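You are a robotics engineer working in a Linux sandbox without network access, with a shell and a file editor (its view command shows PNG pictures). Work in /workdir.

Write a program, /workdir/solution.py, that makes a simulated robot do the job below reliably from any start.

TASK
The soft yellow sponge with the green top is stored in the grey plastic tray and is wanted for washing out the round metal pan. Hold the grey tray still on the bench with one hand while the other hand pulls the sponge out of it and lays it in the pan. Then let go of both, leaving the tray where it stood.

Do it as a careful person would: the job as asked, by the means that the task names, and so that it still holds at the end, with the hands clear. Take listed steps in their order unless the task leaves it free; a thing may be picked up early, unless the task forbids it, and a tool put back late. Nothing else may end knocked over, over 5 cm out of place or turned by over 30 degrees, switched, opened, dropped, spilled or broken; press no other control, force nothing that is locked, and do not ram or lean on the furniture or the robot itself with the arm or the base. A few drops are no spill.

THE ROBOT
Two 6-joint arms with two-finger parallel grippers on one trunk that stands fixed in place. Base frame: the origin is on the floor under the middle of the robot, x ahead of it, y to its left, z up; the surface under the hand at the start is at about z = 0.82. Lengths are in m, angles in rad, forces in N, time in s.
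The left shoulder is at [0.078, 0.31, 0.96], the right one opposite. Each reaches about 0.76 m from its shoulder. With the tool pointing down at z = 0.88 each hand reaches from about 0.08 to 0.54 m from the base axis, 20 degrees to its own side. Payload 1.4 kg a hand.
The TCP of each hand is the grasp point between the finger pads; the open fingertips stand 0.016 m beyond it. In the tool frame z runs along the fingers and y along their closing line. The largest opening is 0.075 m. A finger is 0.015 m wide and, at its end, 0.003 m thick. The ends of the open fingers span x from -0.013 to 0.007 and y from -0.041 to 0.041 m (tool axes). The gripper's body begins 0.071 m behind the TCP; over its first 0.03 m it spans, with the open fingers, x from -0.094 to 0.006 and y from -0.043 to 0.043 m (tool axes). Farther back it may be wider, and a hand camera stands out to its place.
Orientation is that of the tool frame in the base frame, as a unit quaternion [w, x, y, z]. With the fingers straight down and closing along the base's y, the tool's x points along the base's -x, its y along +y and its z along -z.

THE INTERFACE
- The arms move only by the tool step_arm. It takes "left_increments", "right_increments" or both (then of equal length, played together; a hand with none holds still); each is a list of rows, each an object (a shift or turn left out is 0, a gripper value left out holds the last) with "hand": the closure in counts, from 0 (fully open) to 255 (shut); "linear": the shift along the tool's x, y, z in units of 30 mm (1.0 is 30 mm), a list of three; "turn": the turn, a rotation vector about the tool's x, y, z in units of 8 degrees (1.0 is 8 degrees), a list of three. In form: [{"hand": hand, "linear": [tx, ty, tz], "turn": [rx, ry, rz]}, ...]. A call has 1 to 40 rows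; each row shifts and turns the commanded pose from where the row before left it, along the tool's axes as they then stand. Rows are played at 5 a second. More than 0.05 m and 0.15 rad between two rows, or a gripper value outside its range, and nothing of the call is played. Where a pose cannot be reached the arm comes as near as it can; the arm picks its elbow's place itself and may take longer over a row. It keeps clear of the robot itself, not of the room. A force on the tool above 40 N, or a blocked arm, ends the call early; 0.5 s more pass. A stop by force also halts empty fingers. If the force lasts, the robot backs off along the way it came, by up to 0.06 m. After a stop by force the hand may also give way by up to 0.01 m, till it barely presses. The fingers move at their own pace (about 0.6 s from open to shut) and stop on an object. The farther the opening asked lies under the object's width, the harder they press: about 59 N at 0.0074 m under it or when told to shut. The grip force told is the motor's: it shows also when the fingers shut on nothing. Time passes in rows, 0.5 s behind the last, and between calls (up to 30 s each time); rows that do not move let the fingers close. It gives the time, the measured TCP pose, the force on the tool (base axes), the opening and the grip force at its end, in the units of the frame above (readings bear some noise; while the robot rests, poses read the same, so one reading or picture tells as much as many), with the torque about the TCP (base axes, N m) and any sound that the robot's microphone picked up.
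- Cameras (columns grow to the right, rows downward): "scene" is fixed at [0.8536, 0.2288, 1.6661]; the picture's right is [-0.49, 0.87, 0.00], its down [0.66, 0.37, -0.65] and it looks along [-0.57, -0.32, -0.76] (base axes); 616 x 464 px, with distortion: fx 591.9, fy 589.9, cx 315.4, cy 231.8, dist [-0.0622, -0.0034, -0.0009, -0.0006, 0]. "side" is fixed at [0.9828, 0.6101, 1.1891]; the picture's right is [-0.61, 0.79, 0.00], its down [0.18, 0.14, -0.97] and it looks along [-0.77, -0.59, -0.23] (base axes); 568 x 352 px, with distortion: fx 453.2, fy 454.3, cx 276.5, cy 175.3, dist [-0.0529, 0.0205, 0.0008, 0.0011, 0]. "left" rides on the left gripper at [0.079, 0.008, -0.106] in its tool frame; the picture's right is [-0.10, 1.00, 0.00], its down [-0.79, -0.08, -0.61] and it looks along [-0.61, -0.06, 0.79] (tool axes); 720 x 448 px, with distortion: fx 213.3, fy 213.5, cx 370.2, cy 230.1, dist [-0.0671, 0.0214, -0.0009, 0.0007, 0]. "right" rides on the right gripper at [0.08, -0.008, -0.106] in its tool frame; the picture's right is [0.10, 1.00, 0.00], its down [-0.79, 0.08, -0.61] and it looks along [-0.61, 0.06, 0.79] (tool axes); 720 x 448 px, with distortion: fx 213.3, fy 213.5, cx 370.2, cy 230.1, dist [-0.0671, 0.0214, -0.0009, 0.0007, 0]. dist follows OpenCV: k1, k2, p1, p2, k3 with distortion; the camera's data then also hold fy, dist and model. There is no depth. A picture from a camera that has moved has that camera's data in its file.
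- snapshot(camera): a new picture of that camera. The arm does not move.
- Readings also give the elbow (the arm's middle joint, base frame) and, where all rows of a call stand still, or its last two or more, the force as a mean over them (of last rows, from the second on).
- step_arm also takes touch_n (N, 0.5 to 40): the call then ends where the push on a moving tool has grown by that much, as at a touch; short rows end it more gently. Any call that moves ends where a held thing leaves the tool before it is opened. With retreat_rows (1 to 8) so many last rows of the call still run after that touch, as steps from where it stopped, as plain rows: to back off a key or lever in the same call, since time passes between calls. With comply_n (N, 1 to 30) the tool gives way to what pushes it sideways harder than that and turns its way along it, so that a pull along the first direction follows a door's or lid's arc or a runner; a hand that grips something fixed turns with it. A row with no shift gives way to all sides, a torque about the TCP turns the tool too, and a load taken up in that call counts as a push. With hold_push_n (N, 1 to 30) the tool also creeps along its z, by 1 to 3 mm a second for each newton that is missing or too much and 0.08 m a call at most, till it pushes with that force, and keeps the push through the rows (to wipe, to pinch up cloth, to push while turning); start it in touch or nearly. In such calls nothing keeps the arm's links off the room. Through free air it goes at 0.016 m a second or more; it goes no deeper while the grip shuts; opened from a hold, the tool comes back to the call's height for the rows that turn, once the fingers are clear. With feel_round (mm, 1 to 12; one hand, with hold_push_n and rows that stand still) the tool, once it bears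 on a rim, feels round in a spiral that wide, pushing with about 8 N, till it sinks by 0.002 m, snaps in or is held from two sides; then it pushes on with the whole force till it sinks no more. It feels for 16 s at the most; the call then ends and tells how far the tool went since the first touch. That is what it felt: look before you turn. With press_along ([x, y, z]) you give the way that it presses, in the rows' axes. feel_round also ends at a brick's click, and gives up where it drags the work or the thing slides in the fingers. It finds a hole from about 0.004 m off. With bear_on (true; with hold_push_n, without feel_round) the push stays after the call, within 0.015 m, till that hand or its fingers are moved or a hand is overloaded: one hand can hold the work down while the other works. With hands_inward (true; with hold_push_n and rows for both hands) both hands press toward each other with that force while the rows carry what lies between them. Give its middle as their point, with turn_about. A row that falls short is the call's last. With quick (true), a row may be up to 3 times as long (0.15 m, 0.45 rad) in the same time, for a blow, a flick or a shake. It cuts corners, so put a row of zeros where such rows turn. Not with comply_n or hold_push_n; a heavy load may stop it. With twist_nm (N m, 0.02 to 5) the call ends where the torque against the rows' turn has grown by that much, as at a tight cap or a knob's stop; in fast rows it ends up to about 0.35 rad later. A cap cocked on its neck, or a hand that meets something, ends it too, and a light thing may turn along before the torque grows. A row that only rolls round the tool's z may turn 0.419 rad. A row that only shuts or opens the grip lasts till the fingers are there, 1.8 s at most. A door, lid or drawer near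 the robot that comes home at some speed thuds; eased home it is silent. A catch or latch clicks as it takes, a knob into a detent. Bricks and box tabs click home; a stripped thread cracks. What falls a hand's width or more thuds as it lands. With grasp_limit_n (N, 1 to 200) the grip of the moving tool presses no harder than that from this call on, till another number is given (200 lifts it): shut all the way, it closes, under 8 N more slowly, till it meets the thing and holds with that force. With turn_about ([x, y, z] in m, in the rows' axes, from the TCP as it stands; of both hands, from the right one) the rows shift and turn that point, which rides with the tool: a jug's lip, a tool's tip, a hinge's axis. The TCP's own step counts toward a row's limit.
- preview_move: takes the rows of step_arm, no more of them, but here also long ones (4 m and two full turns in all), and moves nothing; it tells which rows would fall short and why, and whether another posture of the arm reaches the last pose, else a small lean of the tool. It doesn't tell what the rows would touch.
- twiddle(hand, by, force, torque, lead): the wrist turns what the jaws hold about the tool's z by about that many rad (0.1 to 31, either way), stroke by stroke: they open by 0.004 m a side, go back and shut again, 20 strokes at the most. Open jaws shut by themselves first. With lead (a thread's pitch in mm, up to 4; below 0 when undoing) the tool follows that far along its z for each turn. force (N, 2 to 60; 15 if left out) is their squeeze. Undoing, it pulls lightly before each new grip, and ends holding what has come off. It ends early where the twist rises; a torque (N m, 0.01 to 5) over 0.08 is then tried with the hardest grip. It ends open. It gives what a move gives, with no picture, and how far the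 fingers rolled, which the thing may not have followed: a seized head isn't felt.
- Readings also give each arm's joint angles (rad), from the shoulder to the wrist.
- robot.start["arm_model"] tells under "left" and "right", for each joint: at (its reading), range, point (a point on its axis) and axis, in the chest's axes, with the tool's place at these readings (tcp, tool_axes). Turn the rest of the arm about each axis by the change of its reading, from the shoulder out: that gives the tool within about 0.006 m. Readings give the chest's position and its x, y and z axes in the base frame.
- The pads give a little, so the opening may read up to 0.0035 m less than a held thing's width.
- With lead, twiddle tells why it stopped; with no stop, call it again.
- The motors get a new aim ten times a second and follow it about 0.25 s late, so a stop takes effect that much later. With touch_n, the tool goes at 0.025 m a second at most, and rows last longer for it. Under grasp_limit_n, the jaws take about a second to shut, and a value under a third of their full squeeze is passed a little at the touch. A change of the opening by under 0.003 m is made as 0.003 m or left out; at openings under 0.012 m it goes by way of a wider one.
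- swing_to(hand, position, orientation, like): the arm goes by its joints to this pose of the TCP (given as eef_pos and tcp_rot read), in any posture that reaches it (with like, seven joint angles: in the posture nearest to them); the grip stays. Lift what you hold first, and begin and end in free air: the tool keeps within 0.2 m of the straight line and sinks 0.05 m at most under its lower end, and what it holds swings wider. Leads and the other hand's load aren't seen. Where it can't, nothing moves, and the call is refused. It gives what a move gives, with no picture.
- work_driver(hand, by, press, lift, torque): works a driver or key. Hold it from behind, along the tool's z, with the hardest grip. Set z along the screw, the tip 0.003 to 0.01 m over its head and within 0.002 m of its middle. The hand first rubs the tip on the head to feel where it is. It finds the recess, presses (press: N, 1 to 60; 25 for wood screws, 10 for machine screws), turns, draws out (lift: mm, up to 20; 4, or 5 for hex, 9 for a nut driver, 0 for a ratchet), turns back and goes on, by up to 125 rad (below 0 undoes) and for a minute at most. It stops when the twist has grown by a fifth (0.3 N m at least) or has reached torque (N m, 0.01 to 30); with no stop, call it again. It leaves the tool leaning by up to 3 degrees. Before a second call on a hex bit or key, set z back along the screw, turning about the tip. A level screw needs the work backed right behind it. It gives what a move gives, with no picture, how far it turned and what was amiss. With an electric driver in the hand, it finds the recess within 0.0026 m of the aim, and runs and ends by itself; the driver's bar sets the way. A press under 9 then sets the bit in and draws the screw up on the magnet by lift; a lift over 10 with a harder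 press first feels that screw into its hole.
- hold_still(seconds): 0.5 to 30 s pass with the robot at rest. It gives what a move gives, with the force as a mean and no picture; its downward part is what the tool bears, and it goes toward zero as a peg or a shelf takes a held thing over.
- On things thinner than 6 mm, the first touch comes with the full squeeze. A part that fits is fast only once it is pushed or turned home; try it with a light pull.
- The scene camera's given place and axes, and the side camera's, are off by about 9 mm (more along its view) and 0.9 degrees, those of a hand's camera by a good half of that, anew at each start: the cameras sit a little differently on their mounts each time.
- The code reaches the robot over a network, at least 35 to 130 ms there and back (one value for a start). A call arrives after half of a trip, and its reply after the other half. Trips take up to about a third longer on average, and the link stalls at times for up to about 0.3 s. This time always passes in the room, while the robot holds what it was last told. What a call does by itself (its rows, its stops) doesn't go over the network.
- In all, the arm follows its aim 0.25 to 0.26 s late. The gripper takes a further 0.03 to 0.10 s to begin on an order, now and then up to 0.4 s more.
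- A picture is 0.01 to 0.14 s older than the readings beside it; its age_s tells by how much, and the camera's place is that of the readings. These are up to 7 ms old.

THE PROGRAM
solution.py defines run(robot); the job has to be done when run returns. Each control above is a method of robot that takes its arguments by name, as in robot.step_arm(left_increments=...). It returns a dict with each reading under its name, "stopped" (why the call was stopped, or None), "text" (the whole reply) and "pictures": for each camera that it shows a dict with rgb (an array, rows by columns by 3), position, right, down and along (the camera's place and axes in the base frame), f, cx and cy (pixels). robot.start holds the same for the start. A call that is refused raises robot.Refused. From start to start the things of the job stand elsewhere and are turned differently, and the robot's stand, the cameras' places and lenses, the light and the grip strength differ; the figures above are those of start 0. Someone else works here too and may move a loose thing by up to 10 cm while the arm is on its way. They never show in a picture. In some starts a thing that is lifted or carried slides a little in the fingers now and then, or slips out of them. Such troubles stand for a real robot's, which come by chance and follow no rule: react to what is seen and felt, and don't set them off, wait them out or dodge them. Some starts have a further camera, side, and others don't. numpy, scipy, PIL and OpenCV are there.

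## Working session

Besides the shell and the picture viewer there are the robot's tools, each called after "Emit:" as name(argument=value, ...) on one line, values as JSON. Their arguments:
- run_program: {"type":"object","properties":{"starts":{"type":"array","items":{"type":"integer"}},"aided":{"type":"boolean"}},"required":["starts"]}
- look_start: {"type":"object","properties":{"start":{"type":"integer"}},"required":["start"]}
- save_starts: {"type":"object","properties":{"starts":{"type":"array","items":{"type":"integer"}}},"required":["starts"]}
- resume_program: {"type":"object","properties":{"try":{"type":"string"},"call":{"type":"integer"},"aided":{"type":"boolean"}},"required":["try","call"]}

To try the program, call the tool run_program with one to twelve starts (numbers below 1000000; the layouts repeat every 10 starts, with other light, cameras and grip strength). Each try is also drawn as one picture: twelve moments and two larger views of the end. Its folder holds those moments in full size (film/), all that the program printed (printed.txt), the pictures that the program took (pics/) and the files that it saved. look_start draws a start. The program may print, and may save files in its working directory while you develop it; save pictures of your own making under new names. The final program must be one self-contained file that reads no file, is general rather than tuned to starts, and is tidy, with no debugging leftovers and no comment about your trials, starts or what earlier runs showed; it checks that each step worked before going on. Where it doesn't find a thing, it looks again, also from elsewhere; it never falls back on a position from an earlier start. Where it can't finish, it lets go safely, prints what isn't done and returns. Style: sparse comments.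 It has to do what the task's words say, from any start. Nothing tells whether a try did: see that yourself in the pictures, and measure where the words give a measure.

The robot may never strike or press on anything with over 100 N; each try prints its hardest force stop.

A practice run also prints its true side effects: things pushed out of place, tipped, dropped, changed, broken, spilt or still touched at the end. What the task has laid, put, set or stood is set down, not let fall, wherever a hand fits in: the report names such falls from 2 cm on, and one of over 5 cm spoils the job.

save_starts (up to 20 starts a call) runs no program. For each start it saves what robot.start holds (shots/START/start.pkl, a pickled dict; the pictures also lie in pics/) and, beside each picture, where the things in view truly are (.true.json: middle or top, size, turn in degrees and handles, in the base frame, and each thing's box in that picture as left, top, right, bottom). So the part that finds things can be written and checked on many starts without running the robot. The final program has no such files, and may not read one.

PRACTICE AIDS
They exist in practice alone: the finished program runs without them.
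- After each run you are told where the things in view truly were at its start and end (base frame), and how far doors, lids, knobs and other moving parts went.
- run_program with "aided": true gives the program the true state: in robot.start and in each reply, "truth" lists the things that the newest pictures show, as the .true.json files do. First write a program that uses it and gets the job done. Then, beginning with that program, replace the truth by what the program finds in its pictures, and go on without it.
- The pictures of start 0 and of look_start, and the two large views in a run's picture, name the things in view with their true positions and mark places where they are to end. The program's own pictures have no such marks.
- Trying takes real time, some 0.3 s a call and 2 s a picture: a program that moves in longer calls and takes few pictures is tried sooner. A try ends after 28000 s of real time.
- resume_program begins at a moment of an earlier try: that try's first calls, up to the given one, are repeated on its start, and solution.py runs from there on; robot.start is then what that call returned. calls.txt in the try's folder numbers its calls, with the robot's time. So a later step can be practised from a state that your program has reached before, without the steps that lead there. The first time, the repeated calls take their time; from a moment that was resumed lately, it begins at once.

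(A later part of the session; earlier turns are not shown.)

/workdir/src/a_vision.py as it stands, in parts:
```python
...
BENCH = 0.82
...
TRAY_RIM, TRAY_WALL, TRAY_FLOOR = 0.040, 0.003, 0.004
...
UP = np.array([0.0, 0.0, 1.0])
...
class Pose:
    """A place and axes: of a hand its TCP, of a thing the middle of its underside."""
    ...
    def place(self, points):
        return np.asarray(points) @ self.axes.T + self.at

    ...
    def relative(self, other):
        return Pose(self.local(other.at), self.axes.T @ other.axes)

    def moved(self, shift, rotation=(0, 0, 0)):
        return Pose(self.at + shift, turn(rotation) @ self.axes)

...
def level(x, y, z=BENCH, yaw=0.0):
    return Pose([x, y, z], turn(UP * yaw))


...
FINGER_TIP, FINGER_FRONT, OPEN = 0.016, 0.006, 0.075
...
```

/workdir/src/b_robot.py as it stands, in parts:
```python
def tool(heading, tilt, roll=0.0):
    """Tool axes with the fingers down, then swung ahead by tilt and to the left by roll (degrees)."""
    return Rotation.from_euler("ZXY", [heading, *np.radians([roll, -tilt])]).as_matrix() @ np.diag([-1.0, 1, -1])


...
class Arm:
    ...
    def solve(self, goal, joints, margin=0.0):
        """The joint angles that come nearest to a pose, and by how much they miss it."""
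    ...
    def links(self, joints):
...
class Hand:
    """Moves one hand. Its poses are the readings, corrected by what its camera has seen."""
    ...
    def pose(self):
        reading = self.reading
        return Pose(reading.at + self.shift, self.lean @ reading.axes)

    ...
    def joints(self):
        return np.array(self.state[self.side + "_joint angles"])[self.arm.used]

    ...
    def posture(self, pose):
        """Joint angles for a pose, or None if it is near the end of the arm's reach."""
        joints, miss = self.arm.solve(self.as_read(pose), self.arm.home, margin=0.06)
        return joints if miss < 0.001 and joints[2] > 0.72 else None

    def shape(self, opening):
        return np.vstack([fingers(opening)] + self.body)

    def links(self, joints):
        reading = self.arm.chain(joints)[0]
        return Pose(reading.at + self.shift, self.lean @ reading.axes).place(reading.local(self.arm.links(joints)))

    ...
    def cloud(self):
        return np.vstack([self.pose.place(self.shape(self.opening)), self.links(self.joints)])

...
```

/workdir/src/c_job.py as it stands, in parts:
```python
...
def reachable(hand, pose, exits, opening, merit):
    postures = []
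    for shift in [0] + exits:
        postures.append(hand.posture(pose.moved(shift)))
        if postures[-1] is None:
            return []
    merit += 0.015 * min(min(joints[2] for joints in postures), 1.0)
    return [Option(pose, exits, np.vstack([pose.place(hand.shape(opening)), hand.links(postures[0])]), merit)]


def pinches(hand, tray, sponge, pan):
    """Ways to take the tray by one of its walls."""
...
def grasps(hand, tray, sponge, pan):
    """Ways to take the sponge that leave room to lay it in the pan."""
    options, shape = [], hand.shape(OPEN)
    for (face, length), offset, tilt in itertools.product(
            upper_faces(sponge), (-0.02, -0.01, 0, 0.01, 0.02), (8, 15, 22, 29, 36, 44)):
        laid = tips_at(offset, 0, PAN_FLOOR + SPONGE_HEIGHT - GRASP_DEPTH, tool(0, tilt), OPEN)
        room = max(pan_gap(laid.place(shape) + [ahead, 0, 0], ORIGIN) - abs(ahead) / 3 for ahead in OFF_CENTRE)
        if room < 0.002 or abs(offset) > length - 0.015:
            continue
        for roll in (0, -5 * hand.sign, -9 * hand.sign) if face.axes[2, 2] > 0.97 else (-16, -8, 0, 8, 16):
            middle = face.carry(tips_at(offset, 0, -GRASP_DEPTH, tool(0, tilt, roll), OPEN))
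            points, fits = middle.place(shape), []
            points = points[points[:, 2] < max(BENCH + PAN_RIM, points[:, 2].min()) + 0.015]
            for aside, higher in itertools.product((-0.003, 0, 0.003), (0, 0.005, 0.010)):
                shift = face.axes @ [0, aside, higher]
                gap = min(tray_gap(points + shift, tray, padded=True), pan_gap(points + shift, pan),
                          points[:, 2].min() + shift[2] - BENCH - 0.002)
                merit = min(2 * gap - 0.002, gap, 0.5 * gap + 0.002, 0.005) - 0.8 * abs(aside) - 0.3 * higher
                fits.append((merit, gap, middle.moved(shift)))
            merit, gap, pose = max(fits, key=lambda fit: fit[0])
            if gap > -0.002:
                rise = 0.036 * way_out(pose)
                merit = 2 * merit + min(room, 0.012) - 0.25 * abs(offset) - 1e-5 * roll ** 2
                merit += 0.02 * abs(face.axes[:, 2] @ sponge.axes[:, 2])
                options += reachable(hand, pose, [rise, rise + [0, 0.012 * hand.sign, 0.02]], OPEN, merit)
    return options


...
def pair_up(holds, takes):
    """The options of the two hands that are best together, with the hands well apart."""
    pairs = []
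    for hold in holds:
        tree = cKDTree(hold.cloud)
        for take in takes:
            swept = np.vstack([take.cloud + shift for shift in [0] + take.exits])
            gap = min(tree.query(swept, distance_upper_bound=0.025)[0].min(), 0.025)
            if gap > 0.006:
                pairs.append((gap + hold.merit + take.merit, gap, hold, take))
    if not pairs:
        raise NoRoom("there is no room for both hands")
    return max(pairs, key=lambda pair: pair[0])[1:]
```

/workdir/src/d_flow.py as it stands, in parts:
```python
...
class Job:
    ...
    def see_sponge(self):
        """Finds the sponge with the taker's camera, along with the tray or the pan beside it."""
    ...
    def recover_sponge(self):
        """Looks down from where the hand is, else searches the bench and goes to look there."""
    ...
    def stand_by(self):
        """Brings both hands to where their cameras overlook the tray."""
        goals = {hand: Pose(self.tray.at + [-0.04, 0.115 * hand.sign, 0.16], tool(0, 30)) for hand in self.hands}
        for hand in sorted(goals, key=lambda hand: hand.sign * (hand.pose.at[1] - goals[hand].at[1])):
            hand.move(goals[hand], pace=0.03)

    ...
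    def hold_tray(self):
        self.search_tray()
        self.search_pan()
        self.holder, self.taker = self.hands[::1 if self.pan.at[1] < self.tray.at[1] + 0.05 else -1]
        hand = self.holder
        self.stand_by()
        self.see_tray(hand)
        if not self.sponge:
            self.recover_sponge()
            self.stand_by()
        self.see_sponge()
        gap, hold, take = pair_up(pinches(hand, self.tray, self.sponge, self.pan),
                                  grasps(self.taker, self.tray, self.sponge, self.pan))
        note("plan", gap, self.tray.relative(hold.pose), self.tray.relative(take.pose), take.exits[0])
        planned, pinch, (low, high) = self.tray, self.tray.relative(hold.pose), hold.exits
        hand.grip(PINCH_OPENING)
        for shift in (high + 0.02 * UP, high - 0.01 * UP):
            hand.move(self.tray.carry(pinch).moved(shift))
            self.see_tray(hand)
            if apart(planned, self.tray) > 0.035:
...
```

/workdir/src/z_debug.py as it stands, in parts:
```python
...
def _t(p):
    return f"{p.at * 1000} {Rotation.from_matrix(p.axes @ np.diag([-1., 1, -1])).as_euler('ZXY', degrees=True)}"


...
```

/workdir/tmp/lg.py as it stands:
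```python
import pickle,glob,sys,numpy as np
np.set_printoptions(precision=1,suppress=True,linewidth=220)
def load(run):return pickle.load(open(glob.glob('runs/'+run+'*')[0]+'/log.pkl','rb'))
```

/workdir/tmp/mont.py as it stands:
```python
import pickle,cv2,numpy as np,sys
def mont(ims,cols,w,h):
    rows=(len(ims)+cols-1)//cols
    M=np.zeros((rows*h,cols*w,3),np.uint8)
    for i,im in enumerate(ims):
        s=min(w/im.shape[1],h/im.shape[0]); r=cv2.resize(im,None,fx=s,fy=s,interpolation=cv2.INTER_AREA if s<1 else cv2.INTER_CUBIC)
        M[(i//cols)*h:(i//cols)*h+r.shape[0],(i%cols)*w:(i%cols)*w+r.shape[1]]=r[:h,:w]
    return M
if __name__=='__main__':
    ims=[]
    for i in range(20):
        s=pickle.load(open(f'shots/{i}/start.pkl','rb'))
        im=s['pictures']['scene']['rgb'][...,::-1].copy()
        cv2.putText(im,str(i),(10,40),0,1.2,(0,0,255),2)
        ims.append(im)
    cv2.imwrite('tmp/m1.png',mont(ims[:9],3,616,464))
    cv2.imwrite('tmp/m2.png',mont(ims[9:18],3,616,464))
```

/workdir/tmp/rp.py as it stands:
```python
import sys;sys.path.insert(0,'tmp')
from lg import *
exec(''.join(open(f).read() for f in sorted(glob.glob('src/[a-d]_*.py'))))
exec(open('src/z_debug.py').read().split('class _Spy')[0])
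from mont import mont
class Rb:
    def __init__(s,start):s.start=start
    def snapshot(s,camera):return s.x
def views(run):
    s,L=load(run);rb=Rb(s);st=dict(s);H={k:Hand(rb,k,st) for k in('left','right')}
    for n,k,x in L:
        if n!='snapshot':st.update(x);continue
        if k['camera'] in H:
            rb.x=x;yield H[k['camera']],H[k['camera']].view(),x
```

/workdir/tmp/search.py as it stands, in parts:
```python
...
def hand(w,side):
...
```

View /workdir/runs/014_start5/film.png

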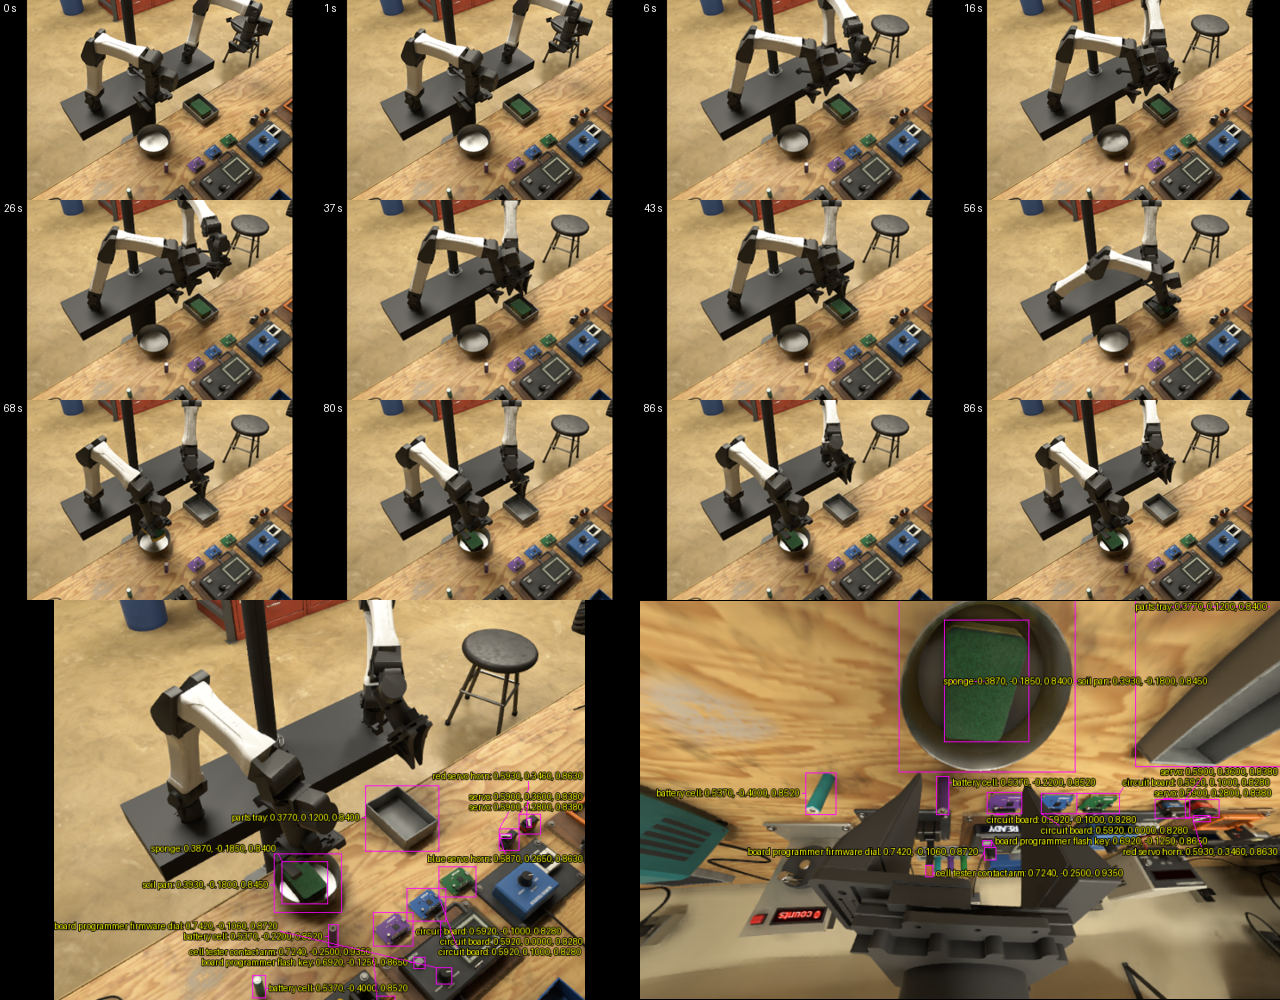

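```bash
cd /workdir; cat > tmp/q3.py <<'EOF'
exec(open('tmp/rp.py').read())
for run in sys.argv[1:]:
  for d in sorted(glob.glob('runs/'+run+'*')):
    s,Lg=load(d[5:])
    st=dict(s);rb=Rb(s);L,R=Hand(rb,'left',st),Hand(rb,'right',st)
    out=[]
    for i,(n,k,x) in enumerate(Lg):
        if n=='step_arm':
            st.update(x)
            g=cKDTree(L.cloud()).query(R.cloud())[0].min()
            if g<0.06: out.append('%d%s:%.0f'%(i,list(k)[0][0],g*1e3))
    print(d[5:],' '.join(out))
EOF
python tmp/q3.py 014 013
```

```text
014_start0 7l:53 13l:56 14l:56 15l:56 17r:21 19r:14 21r:9 22r:9 23r:6 24r:10 25r:7 26r:5 28r:8 29r:3
014_start1 24r:34 26r:25 28r:10 29r:10 30r:11 31r:8 32r:9 34r:15 35r:26
014_start2 7l:50 16l:36 18l:28 20l:45 22l:43 23l:54 24l:55 25l:55 28r:34 30r:21 32r:17 33r:18 34r:15 35r:22 36r:5 37r:4 39r:19
014_start3 7l:35 16l:30 18l:43 20l:48 22l:40 23l:39 24l:40 26r:34 28r:13 30r:11 31r:13 32r:14 34r:17
014_start4 17r:25 19r:22 21r:18 22r:10 23r:9 25r:19
014_start5 7l:5 8l:5 16l:47 18l:46 20l:44 22l:48 23l:47 24l:48 25l:46 26l:54 27l:53 28l:53 30r:34 32r:24 34r:15 35r:14 36r:15 37r:15 38r:5 39r:5 41r:22
014_start6 9l:56 11l:55 21l:57 23l:57 25l:58 26l:59 27l:59 29r:38 31r:31 33r:21 34r:17 35r:15 37r:27
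014_start7 7l:1 16l:32 18l:24 20l:24 22l:25 23l:37 24l:39 25l:39 27r:48 29r:35 31r:16 32r:9 33r:9 35r:34
014_start8 7l:58 9l:52 11l:58 18r:22 20r:10 22r:18 23r:16 24r:17 25r:16 26r:6 27r:8 29r:16 30r:21
014_start9 7l:49 16l:59 20l:54 22l:54 23l:54 24l:45 25l:45 26l:46 28r:35 30r:18 32r:9 33r:7 34r:10 35r:8 36r:7 38r:15
013_start1031 19r:34 21r:20 23r:12 24r:10 25r:11 26r:11 27r:9 28r:9 30r:19 31r:32
013_start123450 7l:9 9l:33 11l:47 13l:51 14l:45 15l:51 16l:46 17l:34 18l:35 19l:34 21r:20 23r:13 25r:7 26r:8 27r:10 28r:4 29r:5 30r:5 32r:11
013_start2742 7l:50 9l:47 11l:53 13l:54 14l:52 15l:55 16l:53 21r:27 23r:23 25r:20 26r:17 27r:17 28r:21 29r:7 30r:8 32r:21
013_start326 9l:59 17r:40 19r:30 21r:25 22r:17 23r:17 25r:31
013_start48017 17r:47 19r:37 21r:16 22r:15 23r:6 24r:6 26r:37
013_start53 7l:35 9l:41 11l:45 13l:40 14l:40 15l:40 17r:28 19r:11 21r:10 22r:9 23r:11 24r:12 26r:12
013_start598 19r:30 21r:23 23r:19 24r:18 25r:15 26r:18 27r:11 28r:12 30r:19
013_start70239 7l:51 11l:55 13l:51 14l:42 15l:42 16l:42 18r:37 20r:20 22r:14 23r:9 24r:15 25r:12 26r:7 27r:8 29r:19
013_start764 17r:28 19r:21 21r:20 22r:20 23r:15 24r:14 26r:22
013_start9185 7l:55 21r:31 23r:26 25r:13 26r:12 27r:14 28r:16 29r:4 30r:3 32r:24
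```

```bash
cd /workdir; cp -r src tmp/src_v2; cat > tmp/p5.py <<'EOF'
exec(open('tmp/rp.py').read())
import time, multiprocessing as mp
s=pickle.load(open('shots/0/start.pkl','rb'))
st=dict(s);rb=Rb(s);L,R=Hand(rb,'left',st),Hand(rb,'right',st)
def cl(h,p,o):
    j=h.arm.solve(p,h.arm.home)[0]
    return np.vstack([p.place(h.shape(o)),h.links(j)])
for x,y in [(.377,.02),(.405,.02),(.377,.07),(.43,.07),(.452,.07),(.377,.12),(.40,.12),(.43,.103),(.45,.12),(.48,.12),(.467,.105),(.42,.17),(.45,.15)]:
    tray=level(x,y,BENCH,np.radians(-2));pan=level(0.42,y-0.25);sp=tray.moved([0.001,0,TRAY_FLOOR])
    P,G=pinches(L,tray,sp,pan),grasps(R,tray,sp,pan)
    try:
        gap,hold,take=pair_up(P,G)
    except Setback:
        res=[]
        for hold in P:
            tree=cKDTree(hold.cloud)
            for take in G:
                sw=np.vstack([take.cloud+e for e in [0]+take.exits]);res.append((tree.query(sw)[0].min(),_t(tray.relative(hold.pose)),_t(tray.relative(take.pose))))
        print(x,y,'none',len(P),len(G),*sorted(res)[-2:]);continue
    g=[]
    for a in (0.115,0.135,0.15):
        T=cKDTree(cl(R,Pose(tray.at+[-0.04,-a,0.16],tool(0,30)),OPEN))
        g.append(min(T.query(cl(L,hold.pose.moved(z*UP),0.021))[0].min() for z in (0.1,0.07,0.03,0)))
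    print(x,y,'%.1f'%(gap*1e3),_t(tray.relative(hold.pose)),_t(tray.relative(take.pose)),np.array(g)*1e3,np.round(R.posture(take.pose)[2],2),np.round(R.posture(take.pose.moved(take.exits[0]))[2],2))
EOF
python tmp/p5.py
```

```text
0.377 0.02 25.0 [-73.5  27.5  38.9] [-90.   0. -56.] [11.   0.  34.8] [ 0.  9. -8.] [ 69.2  89.2 104.2] 1.34 1.23
0.405 0.02 25.0 [-73.5  27.5  38.9] [-90.   0. -56.] [11.   0.  34.8] [ 0.  9. -8.] [ 69.2  89.2 104.2] 1.17 1.05
0.377 0.07 25.0 [-73.5  27.5  38.9] [-90.   0. -56.] [11.   0.  34.8] [ 0.  9. -8.] [ 69.2  89.2 104.2] 1.07 0.94
0.43 0.07 16.3 [-47.5  53.5  38.9] [ -0.   0. -56.] [11.   0.  35.2] [ -0.   9. -22.] [58.4 76.1 90. ] 1.11 0.99
0.452 0.07 16.3 [-47.5  53.5  38.9] [ -0.   0. -56.] [11.   0.  35.2] [ -0.   9. -22.] [60.7 78.7 92.4] 0.95 0.81
0.377 0.12 16.3 [-47.5  53.5  38.9] [ -0.   0. -56.] [11.   0.  35.2] [ -0.   9. -22.] [53.7 69.8 82.5] 1.07 0.96
0.4 0.12 16.3 [-47.5  53.5  38.9] [ -0.   0. -56.] [11.   0.  35.2] [ -0.   9. -22.] [57.8 74.6 87.8] 0.93 0.8
0.43 0.103 14.3 [-73.5  27.5  38.9] [-90.   0. -56.] [21.  0. 40.] [  0.   9. -29.] [ 69.2  89.2 104.2] 1.0 0.87
0.45 0.12 11.6 [-47.5  53.5  38.9] [ -0.   0. -56.] [21.   0.  39.6] [ -0.   9. -36.] [64.6 84.1 97.8] 0.93 0.81
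0.48 0.12 none 24 7 (np.float64(0.0036555925506866864), '[-47.5  53.5  38.9] [ -0.   0. -56.]', '[21.   0.  43.8] [  0.   9. -44.]') (np.float64(0.003876634577715374), '[-73.5  27.5  38.9] [-90.   0. -56.]', '[21.   0.  43.8] [  0.   9. -44.]')
0.467 0.105 11.6 [-47.5  53.5  38.9] [ -0.   0. -56.] [21.   0.  39.6] [ -0.   9. -36.] [64.6 84.5 98.3] 0.94 0.81
0.42 0.17 none 33 4 (np.float64(0.004936316424394929), '[ 73.5 -27.5  40.2] [-90.   0. -48.]', '[-19.    0.   39.6] [ -0.   9. -36.]') (np.float64(0.005730232558246275), '[ 73.5 -27.5  38.9] [-90.   0. -56.]', '[-19.    0.   39.6] [ -0.   9. -36.]')
0.45 0.15 none 31 5 (np.float64(0.003876634577715393), '[-73.5  27.5  38.9] [-90.   0. -56.]', '[21.   0.  43.8] [  0.   9. -44.]') (np.float64(0.005730232558246275), '[ 73.5 -27.5  38.9] [-90.   0. -56.]', '[-19.    0.   39.6] [ -0.   9. -36.]')
```

```bash
cd /workdir; head -9 runs/013_start123450/notes.txt | cut -c1-150
python - <<'EOF'
import re
p='src/b_robot.py';s=open(p).read()
s=s.replace("joints[2] > 0.72 else None","joints[2] > 0.58 else None")
open(p,'w').write(s)
p='src/c_job.py';s=open(p).read()
s=s.replace("""    merit += 0.015 * min(min(joints[2] for joints in postures), 1.0)
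""","""    elbow = min(joints[2] for joints in postures)
    merit += 0.015 * min(elbow, 1.0) + 0.06 * min(elbow, 0.75)
""")
s=s.replace("(0, -5 * hand.sign, -9 * hand.sign) if","np.array([0, -5, -9, -13]) * hand.sign if")
s=s.replace("if gap > 0.006:\n                pairs","if gap > 0.003:\n                pairs")
open(p,'w').write(s)
EOF
python tmp/p5.py; export OMP_NUM_THREADS=1 OPENBLAS_NUM_THREADS=1; python tmp/p4.py -3
```

```text
1 search tray [362.3 143.9 813.1] r[-0.   0.  -0.5] s0.87
2 search pan [ 395.2 -172.1  820.7] r[0. 0. 0.] s1.00
3 tray [407.1 118.  822.8] r[-0.1 -0.8  3.3] s1.00 | sp [ 1.4 -1.1] -0.8
4 tray [403.1 150.3 842. ] r[ 5.8 -2.2 -3.7] s0.97 | sp [ 1.9 -0.2] -0.6
plan 15.9 [-47.5  53.5  38.9] [ -0.   0. -56.] [ 1.9 -0.2 35. ] [ -0.6   9.  -15. ] [ 7.4 -5.4 36. ]
5 tray [398.  112.9 822.9] r[-2.2  0.1  3.1] s0.92 | sp [ 1.4 -1.7] -1.0
6 tray [398.  117.4 820.2] r[-1.1  0.6  2.1] s0.87 | sp [ 1.2 -1.9] -0.9
7 tray [405.  117.5 819.5] r[-0.4  0.2  3.3] s0.96 | sp [ 1.9 -0.1] -1.0
at left [2.3 0.7 3.2] [ 0.1 -0.7  0.5] F [-0.1  0.   2.4] w 20.7 0.0
0.377 0.02 25.0 [-73.5  27.5  38.9] [-90.   0. -56.] [11.   0.  34.8] [ 0.  9. -8.] [ 69.2  89.2 104.2] 1.34 1.23
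0.405 0.02 24.9 [-47.5  53.5  38.9] [ -0.   0. -56.] [11.   0.  37.7] [ -0.  13. -15.] [51.6 67.4 80.5] 1.42 1.33
0.377 0.07 24.9 [-47.5  53.5  38.9] [ -0.   0. -56.] [11.   0.  37.7] [ -0.  13. -15.] [52.8 69.2 82.6] 1.33 1.25
0.43 0.07 24.9 [-47.5  53.5  38.9] [ -0.   0. -56.] [11.   0.  37.7] [ -0.  13. -15.] [58.4 76.1 90. ] 1.02 0.9
0.452 0.07 16.6 [-47.5  53.5  38.9] [ -0.   0. -56.] [ 1.   0.  37.7] [ -0.  13. -15.] [60.7 78.7 92.4] 0.92 0.78
0.377 0.12 24.9 [-47.5  53.5  38.9] [ -0.   0. -56.] [11.   0.  37.7] [ -0.  13. -15.] [53.7 69.8 82.5] 1.03 0.93
0.4 0.12 24.9 [-47.5  53.5  38.9] [ -0.   0. -56.] [11.   0.  37.7] [ -0.  13. -15.] [57.8 74.6 87.8] 0.87 0.73
0.43 0.103 16.8 [-47.5  53.5  38.9] [ -0.   0. -56.] [11.   0.  37.8] [  0.  13. -22.] [63.5 81.6 94.7] 1.0 0.89
0.45 0.12 11.9 [-47.5  53.5  38.9] [ -0.   0. -56.] [21.   0.  42.2] [  0.  13. -36.] [64.6 84.1 97.8] 1.05 0.97
0.48 0.12 11.9 [-47.5  53.5  38.9] [ -0.   0. -56.] [21.   0.  42.2] [  0.  13. -36.] [64.6 84.5 99.5] 0.84 0.72
0.467 0.105 11.9 [-47.5  53.5  38.9] [ -0.   0. -56.] [21.   0.  42.2] [  0.  13. -36.] [64.6 84.5 98.3] 1.06 0.97
0.42 0.17 5.6 [-47.5  53.5  38.9] [ -0.   0. -56.] [11.   0.  42.2] [  0.  13. -36.] [58.7 75.3 88.8] 0.87 0.78
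0.45 0.15 5.6 [-47.5  53.5  38.9] [ -0.   0. -56.] [11.   0.  42.2] [  0.  13. -36.] [64.6 82.2 95.6] 0.87 0.76
         -0.08    -0.03     0.02     0.07     0.12     0.17     0.22
0.30    25/4     25/4     25/4     25/4     25/4     20/3      4/5  
0.33    25/4     25/4     25/4     25/4     25/3     20/3      4/5  
0.36    25/4     25/4     25/4     25/3     25/3     17/3      4/5  
0.39    25/4     25/4     24/3     25/3     25/3     12/4      4/5  
0.42    25/4     25/4     25/3     25/3     17/3      6/4    -9,0-  
0.45    25/4     25/3     25/3     17/3     12/4      5/5    -9,0-  
0.48    25/3     25/3     25/3     17/4     12/4    -9,1-    -9,0-  
0.51    25/3     16/4     17/4     12/4      7/5    -9,0-    -9,0-  
0.54    16/4     17/4     12/4      3/4    -9,1-    -9,0-    -9,0-  
```

```bash
cd /workdir; python - <<'EOF'
p='src/c_job.py';s=open(p).read()
s=s.replace("- 0.25 * abs(offset) - 1e-5 * roll ** 2\n","- 0.25 * abs(offset) - 1e-5 * roll ** 2 - 0.009 * (abs(roll) > 10)\n")
open(p,'w').write(s)
EOF
python tmp/p5.py; export OMP_NUM_THREADS=1 OPENBLAS_NUM_THREADS=1; python tmp/p4.py -3
```

```text
0.377 0.02 25.0 [-73.5  27.5  38.9] [-90.   0. -56.] [11.   0.  34.8] [ 0.  9. -8.] [ 69.2  89.2 104.2] 1.34 1.23
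0.405 0.02 25.0 [-73.5  27.5  38.9] [-90.   0. -56.] [11.   0.  34.8] [ 0.  9. -8.] [ 69.2  89.2 104.2] 1.17 1.05
0.377 0.07 25.0 [-73.5  27.5  38.9] [-90.   0. -56.] [11.   0.  34.8] [ 0.  9. -8.] [ 69.2  89.2 104.2] 1.07 0.94
0.43 0.07 16.3 [-47.5  53.5  38.9] [ -0.   0. -56.] [11.   0.  35.2] [ -0.   9. -22.] [58.4 76.1 90. ] 1.11 0.99
0.452 0.07 16.3 [-47.5  53.5  38.9] [ -0.   0. -56.] [11.   0.  35.2] [ -0.   9. -22.] [60.7 78.7 92.4] 0.95 0.81
0.377 0.12 16.3 [-47.5  53.5  38.9] [ -0.   0. -56.] [11.   0.  35.2] [ -0.   9. -22.] [53.7 69.8 82.5] 1.07 0.96
0.4 0.12 16.3 [-47.5  53.5  38.9] [ -0.   0. -56.] [11.   0.  35.2] [ -0.   9. -22.] [57.8 74.6 87.8] 0.93 0.8
0.43 0.103 16.3 [-47.5  53.5  38.9] [ -0.   0. -56.] [11.   0.  35.2] [ -0.   9. -22.] [63.5 81.6 94.7] 0.86 0.7
0.45 0.12 11.6 [-47.5  53.5  38.9] [ -0.   0. -56.] [21.   0.  39.6] [ -0.   9. -36.] [64.6 84.1 97.8] 0.93 0.81
0.48 0.12 3.2 [-73.5  27.5  38.9] [-90.   0. -56.] [11.   0.  43.8] [  0.   9. -44.] [ 69.2  89.2 104.2] 1.02 0.91
0.467 0.105 11.6 [-47.5  53.5  38.9] [ -0.   0. -56.] [21.   0.  39.6] [ -0.   9. -36.] [64.6 84.5 98.3] 0.94 0.81
0.42 0.17 3.0 [73.5 27.5 42. ] [-90.   0. -15.] [ 1.   0.  43.8] [  0.   9. -44.] [14.7 29.9 43.9] 0.97 0.88
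0.45 0.15 3.2 [-73.5  27.5  38.9] [-90.   0. -56.] [11.   0.  43.8] [  0.   9. -44.] [ 69.2  89.2 104.2] 0.94 0.84
         -0.08    -0.03     0.02     0.07     0.12     0.17     0.22
0.30    25/4     25/4     25/4     25/4     25/4     19/4      3/5  
0.33    25/4     25/4     25/4     25/4     19/4     14/4      4/5  
0.36    25/4     25/4     25/4     25/4     19/4     12/5      4/5  
0.39    25/4     25/4     25/4     20/4     16/4     12/5      4/5  
0.42    25/4     25/4     25/4     16/4     12/5      3/5    -9,0-  
0.45    25/4     25/4     19/4     16/4     12/5      5/5    -9,0-  
0.48    19/4     15/4     16/4     12/5      3/5    -9,1-    -9,0-  
0.51    16/4     16/4     12/5     12/5      7/5    -9,0-    -9,0-  
0.54    16/4      9/4     12/5      3/5    -9,1-    -9,0-    -9,0-  
```

```bash
cd /workdir; python - <<'EOF'
p='src/c_job.py';s=open(p).read()
s=s.replace("pairs.append((gap + hold.merit + take.merit, gap, hold, take))","pairs.append((gap + 2 * min(gap, 0.01) + hold.merit + take.merit, gap, hold, take))")
open(p,'w').write(s)
p='src/d_flow.py';s=open(p).read()
s=s.replace("""            self.recover_sponge()
            self.stand_by()
        self.see_sponge()
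""","""            self.recover_sponge()
        self.stand_by()
        self.see_sponge()
""")
s=s.replace("""        goals = {hand: Pose(self.tray.at + [-0.04, 0.115 * hand.sign, 0.16], tool(0, 30)) for hand in self.hands}
""","""        goals = {hand: Pose(self.tray.at + [-0.04, 0.12 * hand.sign, 0.16], tool(0, 30)) for hand in self.hands}
""")
open(p,'w').write(s)
EOF
python tmp/p5.py; export OMP_NUM_THREADS=1 OPENBLAS_NUM_THREADS=1; python tmp/p4.py -3
```

```text
0.377 0.02 25.0 [-73.5  27.5  38.9] [-90.   0. -56.] [11.   0.  34.8] [ 0.  9. -8.] [ 69.2  89.2 104.2] 1.34 1.23
0.405 0.02 25.0 [-73.5  27.5  38.9] [-90.   0. -56.] [11.   0.  34.8] [ 0.  9. -8.] [ 69.2  89.2 104.2] 1.17 1.05
0.377 0.07 25.0 [-73.5  27.5  38.9] [-90.   0. -56.] [11.   0.  34.8] [ 0.  9. -8.] [ 69.2  89.2 104.2] 1.07 0.94
0.43 0.07 16.3 [-47.5  53.5  38.9] [ -0.   0. -56.] [11.   0.  35.2] [ -0.   9. -22.] [58.4 76.1 90. ] 1.11 0.99
0.452 0.07 16.3 [-47.5  53.5  38.9] [ -0.   0. -56.] [11.   0.  35.2] [ -0.   9. -22.] [60.7 78.7 92.4] 0.95 0.81
0.377 0.12 16.3 [-47.5  53.5  38.9] [ -0.   0. -56.] [11.   0.  35.2] [ -0.   9. -22.] [53.7 69.8 82.5] 1.07 0.96
0.4 0.12 16.3 [-47.5  53.5  38.9] [ -0.   0. -56.] [11.   0.  35.2] [ -0.   9. -22.] [57.8 74.6 87.8] 0.93 0.8
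0.43 0.103 16.3 [-47.5  53.5  38.9] [ -0.   0. -56.] [11.   0.  35.2] [ -0.   9. -22.] [63.5 81.6 94.7] 0.86 0.7
0.45 0.12 11.6 [-47.5  53.5  38.9] [ -0.   0. -56.] [21.   0.  39.6] [ -0.   9. -36.] [64.6 84.1 97.8] 0.93 0.81
0.48 0.12 11.9 [-47.5  53.5  38.9] [ -0.   0. -56.] [21.   0.  42.2] [  0.  13. -36.] [64.6 84.5 99.5] 0.84 0.72
0.467 0.105 11.6 [-47.5  53.5  38.9] [ -0.   0. -56.] [21.   0.  39.6] [ -0.   9. -36.] [64.6 84.5 98.3] 0.94 0.81
0.42 0.17 11.9 [-47.5  53.5  38.9] [ -0.   0. -56.] [21.   0.  42.2] [  0.  13. -36.] [58.7 75.3 88.8] 0.81 0.7
0.45 0.15 11.9 [-47.5  53.5  38.9] [ -0.   0. -56.] [21.   0.  42.2] [  0.  13. -36.] [64.6 82.2 95.6] 0.79 0.67
         -0.08    -0.03     0.02     0.07     0.12     0.17     0.22
0.30    25/4     25/4     25/4     25/4     25/4     19/4      6/5  
0.33    25/4     25/4     25/4     25/4     19/4     14/4      7/4  
0.36    25/4     25/4     25/4     25/4     19/4     12/5      4/5  
0.39    25/4     25/4     25/4     20/4     16/4     12/5      4/5  
0.42    25/4     25/4     25/4     16/4     12/5     12/4    -9,0-  
0.45    25/4     25/4     19/4     16/4     12/5      7/5    -9,0-  
0.48    19/4     15/4     16/4     12/5     12/4    -9,1-    -9,0-  
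0.51    16/4     16/4     12/5     12/5      7/5    -9,0-    -9,0-  
0.54    16/4     14/5     12/5      7/5    -9,1-    -9,0-    -9,0-  
```

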